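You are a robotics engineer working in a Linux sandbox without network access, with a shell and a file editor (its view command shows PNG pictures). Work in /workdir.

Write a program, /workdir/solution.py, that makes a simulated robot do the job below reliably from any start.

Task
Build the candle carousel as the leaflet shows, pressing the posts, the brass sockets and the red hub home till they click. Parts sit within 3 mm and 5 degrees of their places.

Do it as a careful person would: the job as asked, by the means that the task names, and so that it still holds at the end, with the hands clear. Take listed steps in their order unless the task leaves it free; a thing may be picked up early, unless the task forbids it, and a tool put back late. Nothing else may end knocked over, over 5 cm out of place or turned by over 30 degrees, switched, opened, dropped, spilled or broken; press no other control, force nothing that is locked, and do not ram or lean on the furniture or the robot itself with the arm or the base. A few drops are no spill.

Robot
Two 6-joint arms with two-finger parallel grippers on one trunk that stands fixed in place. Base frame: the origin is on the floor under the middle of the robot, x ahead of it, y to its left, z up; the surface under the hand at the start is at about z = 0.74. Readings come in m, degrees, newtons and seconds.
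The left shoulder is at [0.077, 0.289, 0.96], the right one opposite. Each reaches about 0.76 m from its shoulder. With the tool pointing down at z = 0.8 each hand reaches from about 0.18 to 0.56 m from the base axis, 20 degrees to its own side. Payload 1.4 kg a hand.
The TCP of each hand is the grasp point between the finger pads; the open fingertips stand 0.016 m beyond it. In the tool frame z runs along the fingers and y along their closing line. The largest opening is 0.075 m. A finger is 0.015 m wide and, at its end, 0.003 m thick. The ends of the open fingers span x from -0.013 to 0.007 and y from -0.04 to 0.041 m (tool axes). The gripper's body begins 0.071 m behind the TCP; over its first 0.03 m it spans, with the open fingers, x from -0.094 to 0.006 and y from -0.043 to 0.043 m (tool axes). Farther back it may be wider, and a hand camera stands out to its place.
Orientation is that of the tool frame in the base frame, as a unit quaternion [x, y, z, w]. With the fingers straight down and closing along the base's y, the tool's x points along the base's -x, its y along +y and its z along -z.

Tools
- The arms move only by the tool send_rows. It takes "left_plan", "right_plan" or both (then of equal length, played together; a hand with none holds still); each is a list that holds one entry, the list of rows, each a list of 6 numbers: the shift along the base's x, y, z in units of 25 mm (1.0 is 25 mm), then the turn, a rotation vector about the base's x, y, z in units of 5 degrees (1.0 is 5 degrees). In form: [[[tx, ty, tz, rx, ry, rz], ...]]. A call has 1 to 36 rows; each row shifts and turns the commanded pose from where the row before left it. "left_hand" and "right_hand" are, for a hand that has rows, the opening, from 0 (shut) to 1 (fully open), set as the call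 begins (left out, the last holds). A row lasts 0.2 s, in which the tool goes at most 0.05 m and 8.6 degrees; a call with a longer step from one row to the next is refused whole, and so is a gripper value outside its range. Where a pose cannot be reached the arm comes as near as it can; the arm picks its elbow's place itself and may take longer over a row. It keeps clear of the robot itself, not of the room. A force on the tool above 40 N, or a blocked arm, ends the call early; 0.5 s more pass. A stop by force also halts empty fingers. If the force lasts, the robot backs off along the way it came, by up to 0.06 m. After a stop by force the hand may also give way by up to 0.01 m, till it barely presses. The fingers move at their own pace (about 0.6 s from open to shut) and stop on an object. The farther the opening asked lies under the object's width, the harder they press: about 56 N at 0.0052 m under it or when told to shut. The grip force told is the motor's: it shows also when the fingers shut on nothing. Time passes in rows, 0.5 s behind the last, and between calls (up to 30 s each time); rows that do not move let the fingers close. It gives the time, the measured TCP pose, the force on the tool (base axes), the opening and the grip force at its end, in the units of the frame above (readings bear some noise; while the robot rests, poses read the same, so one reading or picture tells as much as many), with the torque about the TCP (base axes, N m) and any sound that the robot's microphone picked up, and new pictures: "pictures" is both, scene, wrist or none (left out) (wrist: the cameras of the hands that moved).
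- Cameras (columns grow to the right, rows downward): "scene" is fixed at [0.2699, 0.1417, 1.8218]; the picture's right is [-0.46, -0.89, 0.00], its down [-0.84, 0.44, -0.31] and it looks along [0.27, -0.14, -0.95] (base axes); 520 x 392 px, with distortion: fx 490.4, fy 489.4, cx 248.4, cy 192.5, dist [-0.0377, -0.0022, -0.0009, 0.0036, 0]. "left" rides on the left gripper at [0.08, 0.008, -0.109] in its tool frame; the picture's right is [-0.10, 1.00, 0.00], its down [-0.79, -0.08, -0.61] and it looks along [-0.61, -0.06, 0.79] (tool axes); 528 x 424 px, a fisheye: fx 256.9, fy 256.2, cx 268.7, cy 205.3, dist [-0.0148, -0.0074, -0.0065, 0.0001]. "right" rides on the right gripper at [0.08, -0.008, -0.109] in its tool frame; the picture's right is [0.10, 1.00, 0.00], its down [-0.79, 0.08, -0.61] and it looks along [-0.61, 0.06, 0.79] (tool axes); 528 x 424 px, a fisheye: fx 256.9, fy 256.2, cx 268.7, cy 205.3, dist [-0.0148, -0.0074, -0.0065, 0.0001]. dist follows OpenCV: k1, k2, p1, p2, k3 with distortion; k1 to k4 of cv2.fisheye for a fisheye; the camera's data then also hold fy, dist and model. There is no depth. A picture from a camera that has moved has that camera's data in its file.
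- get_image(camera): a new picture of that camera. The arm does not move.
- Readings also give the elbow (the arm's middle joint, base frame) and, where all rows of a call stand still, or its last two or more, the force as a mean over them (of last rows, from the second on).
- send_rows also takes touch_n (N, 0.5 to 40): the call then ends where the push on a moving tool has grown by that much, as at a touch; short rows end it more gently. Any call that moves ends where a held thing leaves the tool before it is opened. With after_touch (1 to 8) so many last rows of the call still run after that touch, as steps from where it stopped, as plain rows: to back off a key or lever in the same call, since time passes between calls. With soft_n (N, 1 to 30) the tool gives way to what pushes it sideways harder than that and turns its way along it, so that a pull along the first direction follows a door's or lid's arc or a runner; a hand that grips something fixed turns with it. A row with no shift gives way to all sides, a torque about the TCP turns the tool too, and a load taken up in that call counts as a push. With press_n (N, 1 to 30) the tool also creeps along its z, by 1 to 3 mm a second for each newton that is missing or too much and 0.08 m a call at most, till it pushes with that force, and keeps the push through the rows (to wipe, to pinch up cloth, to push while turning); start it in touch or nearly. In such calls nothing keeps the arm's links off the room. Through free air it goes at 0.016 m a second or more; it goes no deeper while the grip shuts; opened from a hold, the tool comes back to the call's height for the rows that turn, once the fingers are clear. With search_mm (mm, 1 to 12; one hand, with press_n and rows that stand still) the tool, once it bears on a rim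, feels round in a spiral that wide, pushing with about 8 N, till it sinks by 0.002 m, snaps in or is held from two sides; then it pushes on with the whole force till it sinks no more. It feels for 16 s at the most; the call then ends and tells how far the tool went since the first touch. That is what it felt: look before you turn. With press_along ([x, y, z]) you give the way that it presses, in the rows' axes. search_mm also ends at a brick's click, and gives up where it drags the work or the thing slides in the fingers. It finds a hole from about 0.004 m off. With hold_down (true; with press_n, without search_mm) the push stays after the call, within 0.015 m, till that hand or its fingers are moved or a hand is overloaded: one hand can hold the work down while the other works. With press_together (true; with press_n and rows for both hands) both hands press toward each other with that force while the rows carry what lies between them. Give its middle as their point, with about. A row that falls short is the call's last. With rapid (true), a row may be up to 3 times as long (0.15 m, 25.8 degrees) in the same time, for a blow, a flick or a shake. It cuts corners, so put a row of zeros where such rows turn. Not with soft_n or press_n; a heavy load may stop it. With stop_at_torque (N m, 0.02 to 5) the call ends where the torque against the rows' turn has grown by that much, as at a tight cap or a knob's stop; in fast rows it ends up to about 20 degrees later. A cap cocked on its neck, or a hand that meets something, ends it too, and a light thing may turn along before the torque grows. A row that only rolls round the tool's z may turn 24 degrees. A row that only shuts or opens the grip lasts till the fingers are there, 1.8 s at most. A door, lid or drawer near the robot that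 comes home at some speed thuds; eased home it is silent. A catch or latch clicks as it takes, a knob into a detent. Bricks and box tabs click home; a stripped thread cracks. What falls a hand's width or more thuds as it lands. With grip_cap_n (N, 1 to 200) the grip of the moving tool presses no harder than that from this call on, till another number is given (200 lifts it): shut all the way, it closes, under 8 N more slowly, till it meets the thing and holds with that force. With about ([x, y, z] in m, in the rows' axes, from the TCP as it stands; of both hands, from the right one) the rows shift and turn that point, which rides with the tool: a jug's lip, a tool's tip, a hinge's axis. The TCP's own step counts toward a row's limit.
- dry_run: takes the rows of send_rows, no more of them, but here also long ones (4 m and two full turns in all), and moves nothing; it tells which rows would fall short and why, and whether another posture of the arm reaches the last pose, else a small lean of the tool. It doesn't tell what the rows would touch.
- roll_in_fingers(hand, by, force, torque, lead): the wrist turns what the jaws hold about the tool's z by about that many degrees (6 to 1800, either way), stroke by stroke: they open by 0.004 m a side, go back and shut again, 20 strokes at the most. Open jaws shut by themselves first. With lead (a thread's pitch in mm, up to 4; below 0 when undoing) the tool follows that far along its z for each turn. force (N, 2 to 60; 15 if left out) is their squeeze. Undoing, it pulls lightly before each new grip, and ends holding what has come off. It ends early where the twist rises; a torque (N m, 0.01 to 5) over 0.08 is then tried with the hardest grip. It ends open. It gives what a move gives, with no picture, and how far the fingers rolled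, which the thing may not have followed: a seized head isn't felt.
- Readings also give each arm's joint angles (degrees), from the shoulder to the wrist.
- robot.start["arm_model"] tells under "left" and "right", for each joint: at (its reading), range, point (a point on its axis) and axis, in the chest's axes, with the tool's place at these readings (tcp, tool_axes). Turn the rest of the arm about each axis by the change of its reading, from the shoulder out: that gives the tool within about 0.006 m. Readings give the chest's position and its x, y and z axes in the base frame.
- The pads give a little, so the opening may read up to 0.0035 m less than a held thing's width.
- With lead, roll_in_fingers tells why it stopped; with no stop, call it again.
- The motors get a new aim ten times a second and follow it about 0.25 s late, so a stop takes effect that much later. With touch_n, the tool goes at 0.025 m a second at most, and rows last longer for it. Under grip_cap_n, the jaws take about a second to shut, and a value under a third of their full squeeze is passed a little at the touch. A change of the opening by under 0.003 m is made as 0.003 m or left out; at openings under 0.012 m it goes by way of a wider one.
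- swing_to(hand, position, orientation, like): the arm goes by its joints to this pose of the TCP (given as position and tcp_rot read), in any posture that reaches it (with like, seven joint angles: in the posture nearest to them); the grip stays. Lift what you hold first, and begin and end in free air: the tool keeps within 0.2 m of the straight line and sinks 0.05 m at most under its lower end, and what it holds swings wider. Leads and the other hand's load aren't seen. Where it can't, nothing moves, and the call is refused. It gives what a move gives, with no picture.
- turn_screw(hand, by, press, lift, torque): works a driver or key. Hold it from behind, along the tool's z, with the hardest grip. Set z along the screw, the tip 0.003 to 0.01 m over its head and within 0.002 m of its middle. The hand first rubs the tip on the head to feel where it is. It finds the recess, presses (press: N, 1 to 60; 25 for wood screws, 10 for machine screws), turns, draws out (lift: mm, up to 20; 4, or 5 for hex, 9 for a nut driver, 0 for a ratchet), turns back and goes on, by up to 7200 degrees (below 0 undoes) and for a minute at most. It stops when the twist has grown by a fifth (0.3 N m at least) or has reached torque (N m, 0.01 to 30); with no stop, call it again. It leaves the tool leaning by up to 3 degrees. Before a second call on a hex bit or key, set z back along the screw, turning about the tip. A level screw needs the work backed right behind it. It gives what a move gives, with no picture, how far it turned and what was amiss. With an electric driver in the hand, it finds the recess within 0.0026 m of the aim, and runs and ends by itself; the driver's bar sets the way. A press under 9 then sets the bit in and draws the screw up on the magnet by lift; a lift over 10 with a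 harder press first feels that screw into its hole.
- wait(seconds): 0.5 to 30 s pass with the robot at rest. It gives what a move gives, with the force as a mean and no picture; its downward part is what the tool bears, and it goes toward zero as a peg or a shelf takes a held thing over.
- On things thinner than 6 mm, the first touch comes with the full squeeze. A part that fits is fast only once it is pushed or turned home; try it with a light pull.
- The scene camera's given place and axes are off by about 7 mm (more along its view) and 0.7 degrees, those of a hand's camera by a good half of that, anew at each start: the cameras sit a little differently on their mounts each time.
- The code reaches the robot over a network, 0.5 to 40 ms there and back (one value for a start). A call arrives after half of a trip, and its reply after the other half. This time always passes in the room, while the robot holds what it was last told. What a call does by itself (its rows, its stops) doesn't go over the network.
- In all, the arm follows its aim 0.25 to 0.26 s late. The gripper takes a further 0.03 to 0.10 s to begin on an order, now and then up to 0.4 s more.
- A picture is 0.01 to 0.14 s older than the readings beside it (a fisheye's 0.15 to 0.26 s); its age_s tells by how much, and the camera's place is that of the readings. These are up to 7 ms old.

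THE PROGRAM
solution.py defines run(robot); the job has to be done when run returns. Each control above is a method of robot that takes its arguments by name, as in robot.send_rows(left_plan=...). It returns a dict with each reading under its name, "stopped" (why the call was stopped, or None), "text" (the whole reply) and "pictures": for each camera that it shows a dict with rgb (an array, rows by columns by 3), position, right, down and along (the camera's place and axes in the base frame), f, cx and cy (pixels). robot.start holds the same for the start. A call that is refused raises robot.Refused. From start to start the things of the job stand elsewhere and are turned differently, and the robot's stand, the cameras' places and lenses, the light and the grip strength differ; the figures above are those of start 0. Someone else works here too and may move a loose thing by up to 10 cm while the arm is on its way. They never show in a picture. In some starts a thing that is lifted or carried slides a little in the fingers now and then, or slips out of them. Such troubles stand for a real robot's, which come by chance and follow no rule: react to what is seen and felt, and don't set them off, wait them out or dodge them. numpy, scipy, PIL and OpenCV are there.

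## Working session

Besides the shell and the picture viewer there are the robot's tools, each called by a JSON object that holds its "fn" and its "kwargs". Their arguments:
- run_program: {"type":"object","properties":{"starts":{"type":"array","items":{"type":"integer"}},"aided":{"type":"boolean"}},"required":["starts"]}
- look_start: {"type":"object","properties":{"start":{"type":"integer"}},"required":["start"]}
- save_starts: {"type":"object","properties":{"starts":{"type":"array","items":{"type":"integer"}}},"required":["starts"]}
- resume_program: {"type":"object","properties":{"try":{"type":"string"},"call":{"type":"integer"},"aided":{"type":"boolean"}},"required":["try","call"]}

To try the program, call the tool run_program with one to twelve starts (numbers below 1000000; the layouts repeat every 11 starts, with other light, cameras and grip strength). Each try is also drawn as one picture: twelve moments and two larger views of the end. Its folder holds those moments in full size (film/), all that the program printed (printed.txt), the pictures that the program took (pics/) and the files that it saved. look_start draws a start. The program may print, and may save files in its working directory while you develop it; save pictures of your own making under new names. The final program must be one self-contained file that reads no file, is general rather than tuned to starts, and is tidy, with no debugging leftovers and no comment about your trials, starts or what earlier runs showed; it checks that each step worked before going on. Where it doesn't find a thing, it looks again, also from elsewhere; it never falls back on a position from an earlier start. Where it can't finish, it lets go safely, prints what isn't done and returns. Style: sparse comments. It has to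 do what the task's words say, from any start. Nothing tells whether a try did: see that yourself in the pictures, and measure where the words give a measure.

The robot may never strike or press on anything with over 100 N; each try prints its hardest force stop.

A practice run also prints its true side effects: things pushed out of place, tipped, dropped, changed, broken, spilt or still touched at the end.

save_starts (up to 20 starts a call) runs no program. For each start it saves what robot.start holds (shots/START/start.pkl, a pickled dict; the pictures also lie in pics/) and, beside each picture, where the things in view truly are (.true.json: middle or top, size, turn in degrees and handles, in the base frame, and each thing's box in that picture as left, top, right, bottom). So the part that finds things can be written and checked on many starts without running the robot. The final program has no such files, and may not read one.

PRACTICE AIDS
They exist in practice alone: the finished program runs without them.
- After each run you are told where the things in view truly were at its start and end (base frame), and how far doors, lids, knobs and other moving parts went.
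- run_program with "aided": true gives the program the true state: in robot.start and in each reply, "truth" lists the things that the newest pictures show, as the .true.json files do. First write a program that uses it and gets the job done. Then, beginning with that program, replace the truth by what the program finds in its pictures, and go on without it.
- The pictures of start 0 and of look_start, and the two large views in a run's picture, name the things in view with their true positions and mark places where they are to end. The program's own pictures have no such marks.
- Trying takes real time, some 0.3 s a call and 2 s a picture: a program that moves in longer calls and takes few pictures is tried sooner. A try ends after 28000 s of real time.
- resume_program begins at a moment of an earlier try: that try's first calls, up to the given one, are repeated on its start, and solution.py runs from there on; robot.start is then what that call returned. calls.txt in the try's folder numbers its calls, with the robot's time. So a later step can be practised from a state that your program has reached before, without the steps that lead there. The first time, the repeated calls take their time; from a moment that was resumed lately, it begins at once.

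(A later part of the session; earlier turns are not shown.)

{"fn": "run_program", "kwargs": {"starts": [4,5,6,7,8], "aided": true}}

```text
start 4: the program ran to its end; ended at 721 s after 483 calls; force stops 0; side effects: carousel cup1 is still touched; picture: runs/018_start4/film.png
truly, at the start (base frame, m): carousel base middle [0.471, -0.027, 0.765], turned -90.0 degrees; turntable middle [0.576, 0.164, 0.825], turned -87.0 degrees; fir tree middle [0.565, -0.228, 0.785], turned 0.0 degrees; small candle middle [0.618, -0.352, 0.782], turned 0.0 degrees; fir tree middle [0.565, -0.278, 0.785], turned 0.0 degrees; small candle middle [0.618, -0.402, 0.782], turned 0.0 degrees; fir tree middle [0.566, -0.328, 0.785], turned 0.0 degrees; small candle middle [0.618, -0.452, 0.782], turned 0.0 degrees; cross bar middle [0.402, -0.26, 0.746], turned -110.0 degrees; vane middle [0.397, 0.414, 0.766], turned 5.0 degrees; vane middle [0.401, 0.369, 0.766], turned 5.0 degrees; vane middle [0.405, 0.324, 0.766], turned 5.0 degrees; vane middle [0.408, 0.279, 0.766], turned 5.0 degrees; vane middle [0.412, 0.235, 0.766], turned 5.0 degrees; vane middle [0.416, 0.19, 0.766], turned 5.0 degrees; turned post middle [0.617, -0.252, 0.828], turned 0.0 degrees
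truly, at the end (base frame, m): carousel base middle [0.471, -0.027, 0.765], turned -90.0 degrees; turntable middle [0.471, -0.027, 0.853], turned 86.0 degrees; fir tree middle [0.508, -0.03, 0.802], turned 156.0 degrees; small candle middle [0.616, -0.352, 0.782], turned 0.0 degrees; fir tree middle [0.45, -0.058, 0.802], turned 122.0 degrees; small candle middle [0.616, -0.402, 0.782], turned 0.0 degrees; fir tree middle [0.455, 0.006, 0.802], turned 21.0 degrees; small candle middle [0.617, -0.452, 0.782], turned 1.0 degrees; cross bar middle [0.471, -0.028, 0.9], turned -90.0 degrees; vane middle [0.397, 0.414, 0.766], turned 5.0 degrees; vane middle [0.401, 0.369, 0.766], turned 5.0 degrees; vane middle [0.405, 0.324, 0.766], turned 5.0 degrees; vane middle [0.408, 0.279, 0.766], turned 5.0 degrees; vane middle [0.412, 0.235, 0.766], turned 5.0 degrees; vane middle [0.416, 0.19, 0.766], turned 5.0 degrees; turned post middle [0.47, -0.105, 0.83], turned 20.0 degrees
Traceback (most recent call last):
  File "solution.py", line 1627, in run
    try: _run(REC)
         ~~~~^^^^^
  File "solution.py", line 1557, in run
    Job(robot).build()
    ~~~~~~~~~~~~~~~~^^
  File "solution.py", line 1550, in build
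    self.fit_part(part, host, holes)
    ~~~~~~~~~~~~~^^^^^^^^^^^^^^^^^^^
  File "solution.py", line 1607, in _fp
    return _fit_part(job, *a)
  File "solution.py", line 1470, in fit_part
    self.insert(arm, part, host, self.aim(arm, part, host, seat))
    ~~~~~~~~~~~^^^^^^^^^^^^^^^^^^^^^^^^^^^^^^^^^^^^^^^^^^^^^^^^^^
  File "solution.py", line 1450, in insert
    raise Trouble(f'the {part.kind} does not go in')
<run_path>.Trouble: the socket does not go in

cpu 71 calls 483

start 5: the program ran to its end; ended at 497 s after 343 calls; force stops 0; side effects: carousel cup0 is still touched; picture: runs/018_start5/film.png
truly, at the start (base frame, m): carousel base middle [0.499, -0.036, 0.765], turned -95.0 degrees; turntable middle [0.577, 0.193, 0.825], turned -90.0 degrees; fir tree middle [0.539, -0.228, 0.785], turned 2.0 degrees; small candle middle [0.595, -0.351, 0.782], turned 2.0 degrees; fir tree middle [0.541, -0.278, 0.785], turned 2.0 degrees; small candle middle [0.597, -0.401, 0.782], turned 2.0 degrees; fir tree middle [0.542, -0.328, 0.785], turned 2.0 degrees; small candle middle [0.598, -0.451, 0.782], turned 2.0 degrees; cross bar middle [0.397, -0.307, 0.746], turned -71.0 degrees; vane middle [0.455, 0.365, 0.766], turned -28.0 degrees; vane middle [0.434, 0.326, 0.766], turned -28.0 degrees; vane middle [0.413, 0.286, 0.766], turned -28.0 degrees; vane middle [0.392, 0.246, 0.766], turned -28.0 degrees; vane middle [0.371, 0.206, 0.766], turned -28.0 degrees; vane middle [0.349, 0.167, 0.766], turned -28.0 degrees; turned post middle [0.592, -0.251, 0.828], turned 2.0 degrees
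truly, at the end (base frame, m): carousel base middle [0.499, -0.036, 0.765], turned -96.0 degrees; turntable middle [0.499, -0.036, 0.853], turned 84.0 degrees; fir tree middle [0.536, -0.04, 0.802], turned 163.0 degrees; small candle middle [0.595, -0.351, 0.782], turned 2.0 degrees; fir tree middle [0.477, -0.066, 0.802], turned 89.0 degrees; small candle middle [0.597, -0.401, 0.782], turned 2.0 degrees; fir tree middle [0.484, -0.002, 0.802], turned 9.0 degrees; small candle middle [0.598, -0.451, 0.782], turned 2.0 degrees; cross bar middle [0.499, -0.035, 0.9], turned 84.0 degrees; vane middle [0.455, 0.365, 0.766], turned -28.0 degrees; vane middle [0.434, 0.326, 0.766], turned -28.0 degrees; vane middle [0.413, 0.286, 0.766], turned -28.0 degrees; vane middle [0.392, 0.246, 0.766], turned -28.0 degrees; vane middle [0.371, 0.206, 0.766], turned -28.0 degrees; vane middle [0.349, 0.167, 0.766], turned -28.0 degrees; turned post middle [0.491, -0.113, 0.83], turned 18.0 degrees
^^^^^^^^^^^^^^^^^^^^^^^^^^^^^^^^^^^^^^^^^^^^^^^^^^^^^^^^^^^^^^^^^^^^^^^^^^^^^^^^^^^^^^^^^^^^^^^^^^^^^^^^^^
  File "solution.py", line 1412, in line_up
    hover(gate, 13 * MM)
    ~~~~~^^^^^^^^^^^^^^^
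  File "solution.py", line 1403, in hover
    arm.line(shifted(goal(gate + height), -back), 0.03, free=miss(gate)[2] < -2 * MM)
    ~~~~~~~~^^^^^^^^^^^^^^^^^^^^^^^^^^^^^^^^^^^^^^^^^^^^^^^^^^^^^^^^^^^^^^^^^^^^^^^^^
  File "solution.py", line 849, in line
    self.glide(np.array([shifted(pose(turn=turn * t) @ shifted(T, -T[:3, 3]), T[:3, 3] + shift * t)
    ~~~~~~~~~~^^^^^^^^^^^^^^^^^^^^^^^^^^^^^^^^^^^^^^^^^^^^^^^^^^^^^^^^^^^^^^^^^^^^^^^^^^^^^^^^^^^^^
                         for t in eased((norm(shift) + 0.15 * norm(turn)) / speed)]), free)
                         ^^^^^^^^^^^^^^^^^^^^^^^^^^^^^^^^^^^^^^^^^^^^^^^^^^^^^^^^^^^^^^^^^^
  File "solution.py", line 855, in glide
    raise Trouble(f'the {self.side} arm cannot reach that far')
<run_path>.Trouble: the right arm cannot reach that far

cpu 53 calls 343

start 6: the program ran to its end; ended at 919 s after 634 calls; force stops 0; side effects: carousel cup2 is still touched; picture: runs/018_start6/film.png
truly, at the start (base frame, m): carousel base middle [0.464, -0.04, 0.765], turned -84.0 degrees; turntable middle [0.586, 0.194, 0.825], turned -92.0 degrees; fir tree middle [0.517, -0.234, 0.785], turned 8.0 degrees; small candle middle [0.585, -0.351, 0.782], turned 8.0 degrees; fir tree middle [0.523, -0.284, 0.785], turned 8.0 degrees; small candle middle [0.592, -0.401, 0.782], turned 8.0 degrees; fir tree middle [0.53, -0.333, 0.785], turned 8.0 degrees; small candle middle [0.598, -0.45, 0.782], turned 8.0 degrees; cross bar middle [0.397, -0.315, 0.746], turned -78.0 degrees; vane middle [0.388, 0.38, 0.766], turned 6.0 degrees; vane middle [0.393, 0.336, 0.766], turned 6.0 degrees; vane middle [0.398, 0.291, 0.766], turned 6.0 degrees; vane middle [0.403, 0.246, 0.766], turned 6.0 degrees; vane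 middle [0.409, 0.201, 0.766], turned 6.0 degrees; vane middle [0.414, 0.157, 0.766], turned 6.0 degrees; turned post middle [0.571, -0.252, 0.828], turned 8.0 degrees
truly, at the end (base frame, m): carousel base middle [0.463, -0.041, 0.765], turned -84.0 degrees; turntable middle [0.463, -0.041, 0.853], turned -142.0 degrees; fir tree middle [0.44, -0.011, 0.802], turned -52.0 degrees; small candle middle [0.584, -0.351, 0.782], turned 7.0 degrees; fir tree middle [0.5, -0.036, 0.802], turned -35.0 degrees; small candle middle [0.59, -0.401, 0.782], turned 8.0 degrees; fir tree middle [0.449, -0.075, 0.802], turned 0.0 degrees; small candle middle [0.597, -0.45, 0.782], turned 8.0 degrees; cross bar middle [0.463, -0.041, 0.9], turned 96.0 degrees; vane middle [0.388, 0.38, 0.766], turned 6.0 degrees; vane middle [0.393, 0.336, 0.766], turned 6.0 degrees; vane middle [0.398, 0.291, 0.766], turned 6.0 degrees; vane middle [0.403, 0.246, 0.766], turned 6.0 degrees; vane middle [0.409, 0.201, 0.766], turned 6.0 degrees; vane middle [0.414, 0.157, 0.766], turned 6.0 degrees; turned post middle [0.472, -0.118, 0.83], turned 26.0 degrees
Traceback (most recent call last):
  File "solution.py", line 1627, in run
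    try: _run(REC)
         ~~~~^^^^^
  File "solution.py", line 1557, in run
    Job(robot).build()
    ~~~~~~~~~~~~~~~~^^
  File "solution.py", line 1550, in build
    self.fit_part(part, host, holes)
    ~~~~~~~~~~~~~^^^^^^^^^^^^^^^^^^^
  File "solution.py", line 1607, in _fp
    return _fit_part(job, *a)
  File "solution.py", line 1470, in fit_part
    self.insert(arm, part, host, self.aim(arm, part, host, seat))
    ~~~~~~~~~~~^^^^^^^^^^^^^^^^^^^^^^^^^^^^^^^^^^^^^^^^^^^^^^^^^^
  File "solution.py", line 1450, in insert
    raise Trouble(f'the {part.kind} does not go in')
<run_path>.Trouble: the socket does not go in

cpu 93 calls 634

start 7: the program ran to its end; ended at 417 s after 281 calls; force stops 0; side effects: none; picture: runs/018_start7/film.png
truly, at the start (base frame, m): carousel base middle [0.493, -0.041, 0.765], turned -95.0 degrees; turntable middle [0.595, 0.155, 0.825], turned -90.0 degrees; fir tree middle [0.559, -0.237, 0.785], turned -9.0 degrees; small candle middle [0.592, -0.369, 0.782], turned -9.0 degrees; fir tree middle [0.551, -0.287, 0.785], turned -9.0 degrees; small candle middle [0.584, -0.418, 0.782], turned -9.0 degrees; fir tree middle [0.544, -0.336, 0.785], turned -9.0 degrees; small candle middle [0.577, -0.468, 0.782], turned -9.0 degrees; cross bar middle [0.365, -0.303, 0.746], turned -75.0 degrees; vane middle [0.481, 0.386, 0.766], turned -6.0 degrees; vane middle [0.477, 0.341, 0.766], turned -6.0 degrees; vane middle [0.472, 0.297, 0.766], turned -6.0 degrees; vane middle [0.468, 0.252, 0.766], turned -6.0 degrees; vane middle [0.463, 0.207, 0.766], turned -6.0 degrees; vane middle [0.458, 0.162, 0.766], turned -6.0 degrees; turned post middle [0.606, -0.27, 0.828], turned -9.0 degrees
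truly, at the end (base frame, m): carousel base middle [0.492, -0.041, 0.765], turned -95.0 degrees; turntable middle [0.492, -0.041, 0.853], turned 92.0 degrees; fir tree middle [0.529, -0.04, 0.802], turned 148.0 degrees; small candle middle [0.591, -0.369, 0.782], turned -8.0 degrees; fir tree middle [0.475, -0.074, 0.802], turned 126.0 degrees; small candle middle [0.584, -0.418, 0.782], turned -8.0 degrees; fir tree middle [0.473, -0.01, 0.802], turned 20.0 degrees; small candle middle [0.576, -0.468, 0.782], turned -8.0 degrees; cross bar middle [0.365, -0.301, 0.746], turned -73.0 degrees; vane middle [0.481, 0.386, 0.766], turned -6.0 degrees; vane middle [0.477, 0.341, 0.766], turned -6.0 degrees; vane middle [0.472, 0.297, 0.766], turned -6.0 degrees; vane middle [0.468, 0.252, 0.766], turned -6.0 degrees; vane middle [0.463, 0.207, 0.766], turned -6.0 degrees; vane middle [0.458, 0.162, 0.766], turned -6.0 degrees; turned post middle [0.486, -0.119, 0.83], turned 11.0 degrees
~~~^^^^^^^^^^^^^^^^^^^^^^^^^^^^^^^^^^^^^^^^^^^^^^^^^^^
  File "solution.py", line 849, in line
    self.glide(np.array([shifted(pose(turn=turn * t) @ shifted(T, -T[:3, 3]), T[:3, 3] + shift * t)
    ~~~~~~~~~~^^^^^^^^^^^^^^^^^^^^^^^^^^^^^^^^^^^^^^^^^^^^^^^^^^^^^^^^^^^^^^^^^^^^^^^^^^^^^^^^^^^^^
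                         for t in eased((norm(shift) + 0.15 * norm(turn)) / speed)]), free)
                         ^^^^^^^^^^^^^^^^^^^^^^^^^^^^^^^^^^^^^^^^^^^^^^^^^^^^^^^^^^^^^^^^^^
  File "solution.py", line 856, in glide
    self.follow(path, free)
    ~~~~~~~~~~~^^^^^^^^^^^^
  File "solution.py", line 829, in follow
    self.send(np.vstack([commands, commands[-1]]))
    ~~~~~~~~~^^^^^^^^^^^^^^^^^^^^^^^^^^^^^^^^^^^^^
  File "solution.py", line 819, in send
    raise Trouble(f"the {self.side} arm stopped: {self.reply['stopped'] or 'out of reach'}")
<run_path>.Trouble: the right arm stopped: stopped in row 7 (right hand): the held thing left the tool; the commanded pose is now the measured one

cpu 44 calls 281

start 8: the program ran to its end; ended at 399 s after 280 calls; force stops 0; side effects: carousel bar is still touched; picture: runs/018_start8/film.png
truly, at the start (base frame, m): carousel base middle [0.53, -0.028, 0.765], turned -91.0 degrees; turntable middle [0.554, 0.179, 0.825], turned -92.0 degrees; fir tree middle [0.505, -0.203, 0.785], turned 7.0 degrees; small candle middle [0.571, -0.321, 0.782], turned 7.0 degrees; fir tree middle [0.511, -0.253, 0.785], turned 7.0 degrees; small candle middle [0.577, -0.37, 0.782], turned 7.0 degrees; fir tree middle [0.517, -0.302, 0.785], turned 7.0 degrees; small candle middle [0.583, -0.42, 0.782], turned 7.0 degrees; cross bar middle [0.395, -0.323, 0.746], turned -90.0 degrees; vane middle [0.362, 0.387, 0.766], turned 10.0 degrees; vane middle [0.37, 0.342, 0.766], turned 10.0 degrees; vane middle [0.378, 0.298, 0.766], turned 10.0 degrees; vane middle [0.385, 0.254, 0.766], turned 10.0 degrees; vane middle [0.393, 0.209, 0.766], turned 10.0 degrees; vane middle [0.401, 0.165, 0.766], turned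 10.0 degrees; turned post middle [0.56, -0.222, 0.828], turned 7.0 degrees
truly, at the end (base frame, m): carousel base middle [0.53, -0.028, 0.765], turned -92.0 degrees; turntable middle [0.53, -0.028, 0.853], turned 84.0 degrees; fir tree middle [0.567, -0.032, 0.802], turned 161.0 degrees; small candle middle [0.571, -0.321, 0.781], turned 7.0 degrees; fir tree middle [0.508, -0.059, 0.802], turned 98.0 degrees; small candle middle [0.577, -0.37, 0.782], turned 7.0 degrees; fir tree middle [0.515, 0.005, 0.802], turned 30.0 degrees; small candle middle [0.583, -0.42, 0.782], turned 7.0 degrees; cross bar middle [0.392, -0.324, 0.778], turned -90.0 degrees; vane middle [0.362, 0.387, 0.766], turned 10.0 degrees; vane middle [0.37, 0.342, 0.766], turned 10.0 degrees; vane middle [0.378, 0.298, 0.766], turned 10.0 degrees; vane middle [0.385, 0.254, 0.766], turned 10.0 degrees; vane middle [0.393, 0.209, 0.766], turned 10.0 degrees; vane middle [0.401, 0.165, 0.766], turned 10.0 degrees; turned post middle [0.528, -0.106, 0.83], turned 20.0 degrees
Traceback (most recent call last):
  File "solution.py", line 1627, in run
    try: _run(REC)
         ~~~~^^^^^
  File "solution.py", line 1557, in run
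    Job(robot).build()
    ~~~~~~~~~~~~~~~~^^
  File "solution.py", line 1550, in build
    self.fit_part(part, host, holes)
    ~~~~~~~~~~~~~^^^^^^^^^^^^^^^^^^^
  File "solution.py", line 1607, in _fp
    return _fit_part(job, *a)
  File "solution.py", line 1470, in fit_part
    self.insert(arm, part, host, self.aim(arm, part, host, seat))
                                 ~~~~~~~~^^^^^^^^^^^^^^^^^^^^^^^
  File "solution.py", line 1316, in aim
    raise Trouble(f'the {part.kind} cannot be fitted from this grip')
<run_path>.Trouble: the bar cannot be fitted from this grip

cpu 40 calls 280
```

```bash
cd /workdir; ls; ls dev; wc -l src/*.py; ls tries 2>/dev/null | tail -20
```

```text
dev
pics
runs
shots
solution.py
src
start0
view
an1.py
an2.py
an3.py
an4.py
an5.py
an6.py
col.py
ed.py
exp2.py
exp3.py
exp4.py
exp5.py
exp_base.py
geo.py
gfit.py
kin.py
lib.py
mk.sh
n.sh
rec.pkl
rect.py
res.py
rp.py
sfm.py
t1.py
t10.py
t11.py
t12.py
t2.py
t3.py
t4.py
t5.py
t6.py
t7.py
t8.py
t9.py
v1.py
v2.py
vw.py
wrap.py
  214 src/10_geom.py
   64 src/20_parts.py
  201 src/30_world.py
  289 src/40_see.py
  272 src/50_arm.py
  519 src/60_job.py
 1559 total
```

```bash
cd /workdir; cat src/10_geom.py src/20_parts.py
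```

```text
"""Builds the candle carousel.

A Kalman filter holds the arms' errors, the cameras' mounts and the pose of every part; it is
updated by matching the parts' outlines to the pictures. One arm works while the other watches.
"""
import cv2
import numpy as np
from scipy.sparse.csgraph import dijkstra
from scipy.spatial import ConvexHull
from scipy.spatial.transform import Rotation

MM = 0.001
DEG = np.pi / 180
TABLE = 0.74
UP = np.array([0.0, 0.0, 1.0])
RANDOM = np.random.default_rng(0)
norm = np.linalg.norm


# ---------------------------------------------------------------- poses

def pose(position=(0, 0, 0), turn=(0, 0, 0)):
    T = np.eye(4)
    T[:3, :3] = Rotation.from_rotvec(turn).as_matrix()
    T[:3, 3] = position
    return T


def place(x=0.0, y=0.0, z=0.0, yaw=0.0):
    """A pose from millimetres and degrees."""
    return pose(np.array([x, y, z]) * MM, UP * yaw * DEG)


def inverse(T):
    return np.linalg.inv(T)


def apply(T, points):
    return points @ np.swapaxes(T[..., :3, :3], -1, -2) + (T[..., None, :3, 3] if T.ndim > 2 else T[:3, 3])


def shifted(T, shift):
    T = T.copy()
    T[..., :3, 3] += shift
    return T


def turn_between(A, B):
    """The rotation vector, in base axes, that takes pose A to pose B."""
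    return Rotation.from_matrix(B[..., :3, :3] @ np.swapaxes(A[..., :3, :3], -1, -2)).as_rotvec()


def adjoint(T):
    R = T[:3, :3]
    return np.block([[R, np.cross(T[:3, 3], R.T).T], [np.zeros((3, 3)), R]])


def unit(v):
    return v / (norm(v, axis=-1, keepdims=True) + 1e-12)


def heading(v):
    return np.arctan2(v[1], v[0])


def wrap(angle, period=2 * np.pi):
    return (angle + period / 2) % period - period / 2


def ramp(x, low, high):
    return np.clip((x - low) / (high - low), 0, 1)


def spread(mm_xy, mm_z, deg_tilt, deg_yaw):
    return np.array([mm_xy * MM, mm_xy * MM, mm_z * MM, deg_tilt * DEG, deg_tilt * DEG, deg_yaw * DEG])


# ---------------------------------------------------------------- solids

class Solid:
    """Mesh edges (ends and the two face normals) for outlines, and balls for clearance."""
    hides = True

    def finish(self, colour, edges, balls):
        self.colour = colour
        self.a, self.b, self.n0, self.n1 = (np.array(e, float) for e in zip(*edges))
        self.balls = np.array(balls, float).reshape(-1, 4)
        ends = np.vstack([self.a, self.b])
        self.low, self.high = ends.min(0), ends.max(0)
        self.middle, self.size = (self.low + self.high) / 2, norm(self.high - self.low) / 2

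    def outline(self, eye):
        view = eye - self.a
        return ((view * self.n0).sum(1) > 0) != ((view * self.n1).sum(1) > 0)


class Lathe(Solid):
    """A body of revolution about z; the profile lists (radius, height) in mm from the bottom up."""

    def __init__(self, colour, profile, at=(0, 0)):
        profile = np.array(profile, float) * MM
        self.at = np.array([*at, 0.0]) * MM
        self.r, self.z = profile[:, 0], profile[:, 1] + 1e-7 * np.arange(len(profile))
        self.radius = self.r.max()
        sides = int(np.clip(self.radius / MM * 1.5, 24, 120))
        step = 2 * np.pi / sides
        closed = np.vstack([[0, profile[0, 1] - 1e-9], profile, [0, profile[-1, 1] + 1e-9]])
        along = unit(np.diff(closed, axis=0))
        normals = np.c_[along[:, 1], -along[:, 0]]

        def swept(rz, angle):
            return np.array([rz[0] * np.cos(angle), rz[0] * np.sin(angle), rz[1]])

        edges = []
        for t in np.arange(sides) * step:
            for i, p in enumerate(profile):
                before, after = normals[i], normals[i + 1]
                if p[0] > 0 and before[0] * after[1] > before[1] * after[0]:
                    edges.append((swept(p, t) + self.at, swept(p, t + step) + self.at,
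                                  swept(before, t + step / 2), swept(after, t + step / 2)))
                if i + 1 < len(profile):
                    edges.append((swept(p, t) + self.at, swept(profile[i + 1], t) + self.at,
                                  swept(after, t - step / 2), swept(after, t + step / 2)))
        if self.radius < 15 * MM:
            heights = np.linspace(self.z[0], self.z[-1], int((self.z[-1] - self.z[0]) / (5 * MM)) + 2)
            balls = [[*self.at[:2], z, min(np.interp(z, self.z, self.r), z - self.z[0], self.z[-1] - z)]
                     for z in heights]
        else:
            angles = np.arange(0, 2 * np.pi, 8 * MM / self.radius)
            balls = [[*(swept((self.radius, self.z[-1]), t) + self.at), 0] for t in angles]
        self.finish(colour, edges, balls)

    def distance(self, points):
        p = points - self.at
        side = np.hypot(p[..., 0], p[..., 1]) - self.radius
        end = np.maximum(self.z[0] - p[..., 2], p[..., 2] - self.z[-1])
        return np.hypot(np.maximum(side, 0), np.maximum(end, 0)) + np.minimum(np.maximum(side, end), 0)

    def hit(self, eye, rays, margin):
        """How far along each ray the solid begins."""
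        with np.errstate(divide='ignore', invalid='ignore'):
            t0, t1 = (self.low - margin - eye) / rays, (self.high + margin - eye) / rays
        near, far = np.maximum(np.minimum(t0, t1).max(1), 0), np.maximum(t0, t1).min(1)
        depth = np.full(len(rays), np.inf)
        k = np.flatnonzero(near < far)
        t = near[k, None] + (far - near)[k, None] * np.linspace(0.002, 0.998, 24)
        p = eye - self.at + rays[k, None] * t[..., None]
        inside = np.hypot(p[..., 0], p[..., 1]) < np.interp(p[..., 2], self.z, self.r) + margin
        depth[k] = np.where(inside, t, np.inf).min(1)
        return depth


class Block(Solid):
    """The convex hull of corners given in mm."""

    def __init__(self, colour, corners):
        hull = ConvexHull(np.array(corners, float) * MM)
        self.planes = np.unique(hull.equations.round(7), axis=0)
        edges, balls = [], []
        for i, face in enumerate(hull.simplices):
            for k, j in enumerate(hull.neighbors[i]):
                n0, n1 = hull.equations[i, :3], hull.equations[j, :3]
                if j > i and n0 @ n1 < 0.99999:
                    a, b = hull.points[np.delete(face, k)]
                    edges.append((a, b, n0, n1))
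                    balls += list(np.linspace(a, b, int(norm(b - a) / (9 * MM)) + 2))
        balls = np.array(balls)
        balls = balls[np.unique(np.round(balls / (4 * MM)), axis=0, return_index=True)[1]]
        self.finish(colour, edges, np.c_[balls, np.zeros(len(balls))])

    def distance(self, points):
        faces = (points @ self.planes[:, :3].T + self.planes[:, 3]).max(-1)
        box = norm(np.maximum(np.maximum(self.low - points, points - self.high), 0), axis=-1)
        return np.where(faces > 0, np.maximum(faces, box), faces)

    def hit(self, eye, rays, margin):
        rate = rays @ self.planes[:, :3].T + 1e-12
        t = (margin - self.planes[:, :3] @ eye - self.planes[:, 3]) / rate
        near, far = np.where(rate < 0, t, 0).max(1), np.where(rate > 0, t, np.inf).min(1)
        return np.where(near < far, near, np.inf)


class Hole(Solid):
    """The dark mouth of a hole in a level face."""
    hides = False

    def __init__(self, at, radius, sides=20):
        angles = at[3] * DEG + (np.arange(sides + 1) + 0.5) * 2 * np.pi / sides
        out = np.c_[np.cos(angles), np.sin(angles), 0 * angles]
        rim = (np.array(at[:3]) + out * radius / np.cos(np.pi / sides)) * MM
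        out = (out[1:] + out[:-1]) * 1e-3
        self.finish('hole', list(zip(rim[:-1], rim[1:], out + UP, out - UP)), [])

    def outline(self, eye):
        return unit(eye - self.a)[:, 2] > 0.2


def box(colour, xs, ys, zs, corner=0.0, bevel=0.0):
    """A box with its upright edges rounded by `corner` and its level edges cut by `bevel`."""
    angles = np.array([0, 30, 60, 90]) * DEG if corner else [0]
    levels = {(zs[0], bevel), (zs[0] + bevel, 0), (zs[1] - bevel, 0), (zs[1], bevel)}
    return Block(colour, [(x + sx * ((corner - cut) * np.cos(t) - corner), y + sy * ((corner - cut) * np.sin(t) - corner), z)
                          for x, sx in zip(xs, (-1, 1)) for y, sy in zip(ys, (-1, 1))
                          for z, cut in sorted(levels) for t in angles])


def disc(colour, radius, height, bevel):
    return Lathe(colour, [(radius - bevel, 0), (radius, bevel), (radius, height - bevel), (radius - bevel, height)])


def polar(radius, angle, z):
    return radius * np.cos(angle * DEG), radius * np.sin(angle * DEG), z, angle


# ---------------------------------------------------------------- the kit, in mm

BASE_TOP = 22
POST_HOLES = [(0, 78, BASE_TOP, 0), (0, -78, BASE_TOP, 0)]
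SOCKET_HOLES = [polar(90, a, BASE_TOP) for a in (0, 125, -125)]
TREE_HOLES = [polar(37.1, a, 10.4) for a in (0, 120, 240)]
VANE_HOLES = [polar(19, a, 24) for a in range(0, 360, 60)]
TRAY_PLACES = {'post': [(26, y, 20) for y in (100, 50)], 'candle': [(26, y, 6.4) for y in (0, -50, -100)],
               'tree': [(-26, y, 20) for y in (125, 75, 25)], 'socket': [(-26, y, 20) for y in (-25, -75, -125)]}
RACK_PLACES = [(0, 45 * (i - 2.5), 26.2) for i in range(6)]


def vane_solids():
    c, s = np.cos(35 * DEG), np.sin(35 * DEG)
    blade = [(x, side * w * c - t * s, 6 + side * w * s + t * c)
             for x, w in ((36, 9), (87, 21.7), (96.5, 18.7), (101.5, 8)) for side in (-1, 1) for t in (-1.4, 1.4)]
    return [box('wood', (-4.2, 42.2), (-5, 5), (0, 12)), Block('wood', blade), box('wood', (-4, 4), (-4, 4), (-17, 0))]


def kit_shapes():
    """Each part's origin lies on its axis, where it comes to rest on the part beneath it."""
    return {
        'base': [disc('wood', 112, BASE_TOP, 0.5), Lathe('brass', [(8.8, BASE_TOP), (8.8, 25.8)]),
                 Lathe(None, [(2.5, 26), (2.5, 46), (0.8, 50)]),
                 *[Hole(h, 5.25) for h in POST_HOLES], *[Hole(h, 4.1) for h in SOCKET_HOLES]],
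        'tray': [box('wood', (-46, 46), (-145, 145), (0, 20), 4.5, 0.6)],
        'rack': [box('wood', (-48.5, 9.5), (-135, 135), (0, 26), 4.5, 0.8)],
        'post': [Lathe('wood', [(3.6, -13.3), (4.85, -11.8), (4.85, 0)]),
                 Lathe('wood', [(9.3, 0), (9.3, 12), (7.3, 15.2), (9.5, 22), (7.45, 30.3), (7.45, 121), (8.2, 122.6),
                                (8.2, 130.8)]),
                 Lathe('wood', [(3.85, 130.8), (3.85, 143.3), (2, 147)])],
        'turntable': [Lathe('rim', [(51.5, 0), (52, 0.5), (52, 6)]), Lathe('white', [(52, 10), (52, 10.4)]),
                      Lathe('wood', [(9.8, 10.4), (9.8, 30.2), (6.9, 34.2)]),
                      Lathe('wood', [(3.5, 34.2), (3.5, 166.5), (1.4, 169.6)]), *[Hole(h, 4.4) for h in TREE_HOLES]],
        'tree': [Lathe('wood', [(2.9, -7.5), (4, -6.3), (4, 0), (6.35, 0), (6.35, 6.3)]),
                 Lathe('green', [(11.7, 6.3), (11.7, 15.1), (7.5, 20.9), (9.2, 22.7), (9.2, 30), (5.5, 36),
                                 (6.8, 37.7), (6.8, 42.1), (0.3, 54.5)])],
        'bar': [box('red', (-13, 13), (-94.5, 94.5), (0, 12), 6, 1), Hole((0, 0, 12, 0), 5),
                *[Hole((0, y, 12, 0), 4.4) for y in (-78, 78)]],
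        'socket': [Lathe('brass', [(2.8, -10.6), (3.75, -9.3), (3.75, 0)]),
                   Lathe('brass', [(13.5, 0), (13.5, 3.8), (10.25, 3.8), (10.25, 19.3)])],
        'candle': [Lathe('red', [(6.9, 0), (6.9, 61.1), (2, 68.4)]), Lathe(None, [(0.7, 68), (0.7, 71)])],
        'hub': [disc('red', 29, 24, 0.8), *[Hole(h, 4.4, 4) for h in VANE_HOLES]],
        'vane': vane_solids(),
    }


# Slices of a finger: z, x of its far edge, y of its inner and outer face.
FINGER = [(16, -8, 0, 3), (-3, -20, 0, 6.5), (-25, -37, 1, 12), (-42, -54, 2, 17), (-62, -94, 3, 24), (-71, -94, 3, 24)]


def finger_solids(side):
    return [Block(None, [(x, side * y, z) for z, far, *ys in FINGER[i:j] for x in (far, 7) for y in ys])
            for i, j in ((0, 2), (1, 4), (3, 6))]


def hand_solids(camera):
    x, y, z = camera / MM
    return [box(None, (-94, 6), (-43, 43), (-101, -71)), Lathe(None, [(32, -190), (32, -101)], (-44, 0)),
            Block(None, [(x + a, y + b, z + c) for a, c in ((-11, -8), (11, 8), (25, -10), (3, -26)) for b in (-13, 13)]),
            Block(None, [(a, b + y * (a > 0), c + d) for a, c in ((-14, -135), (x + 8, z - 10))
                         for b in (-8, 8) for d in (-8, 8)])]
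```

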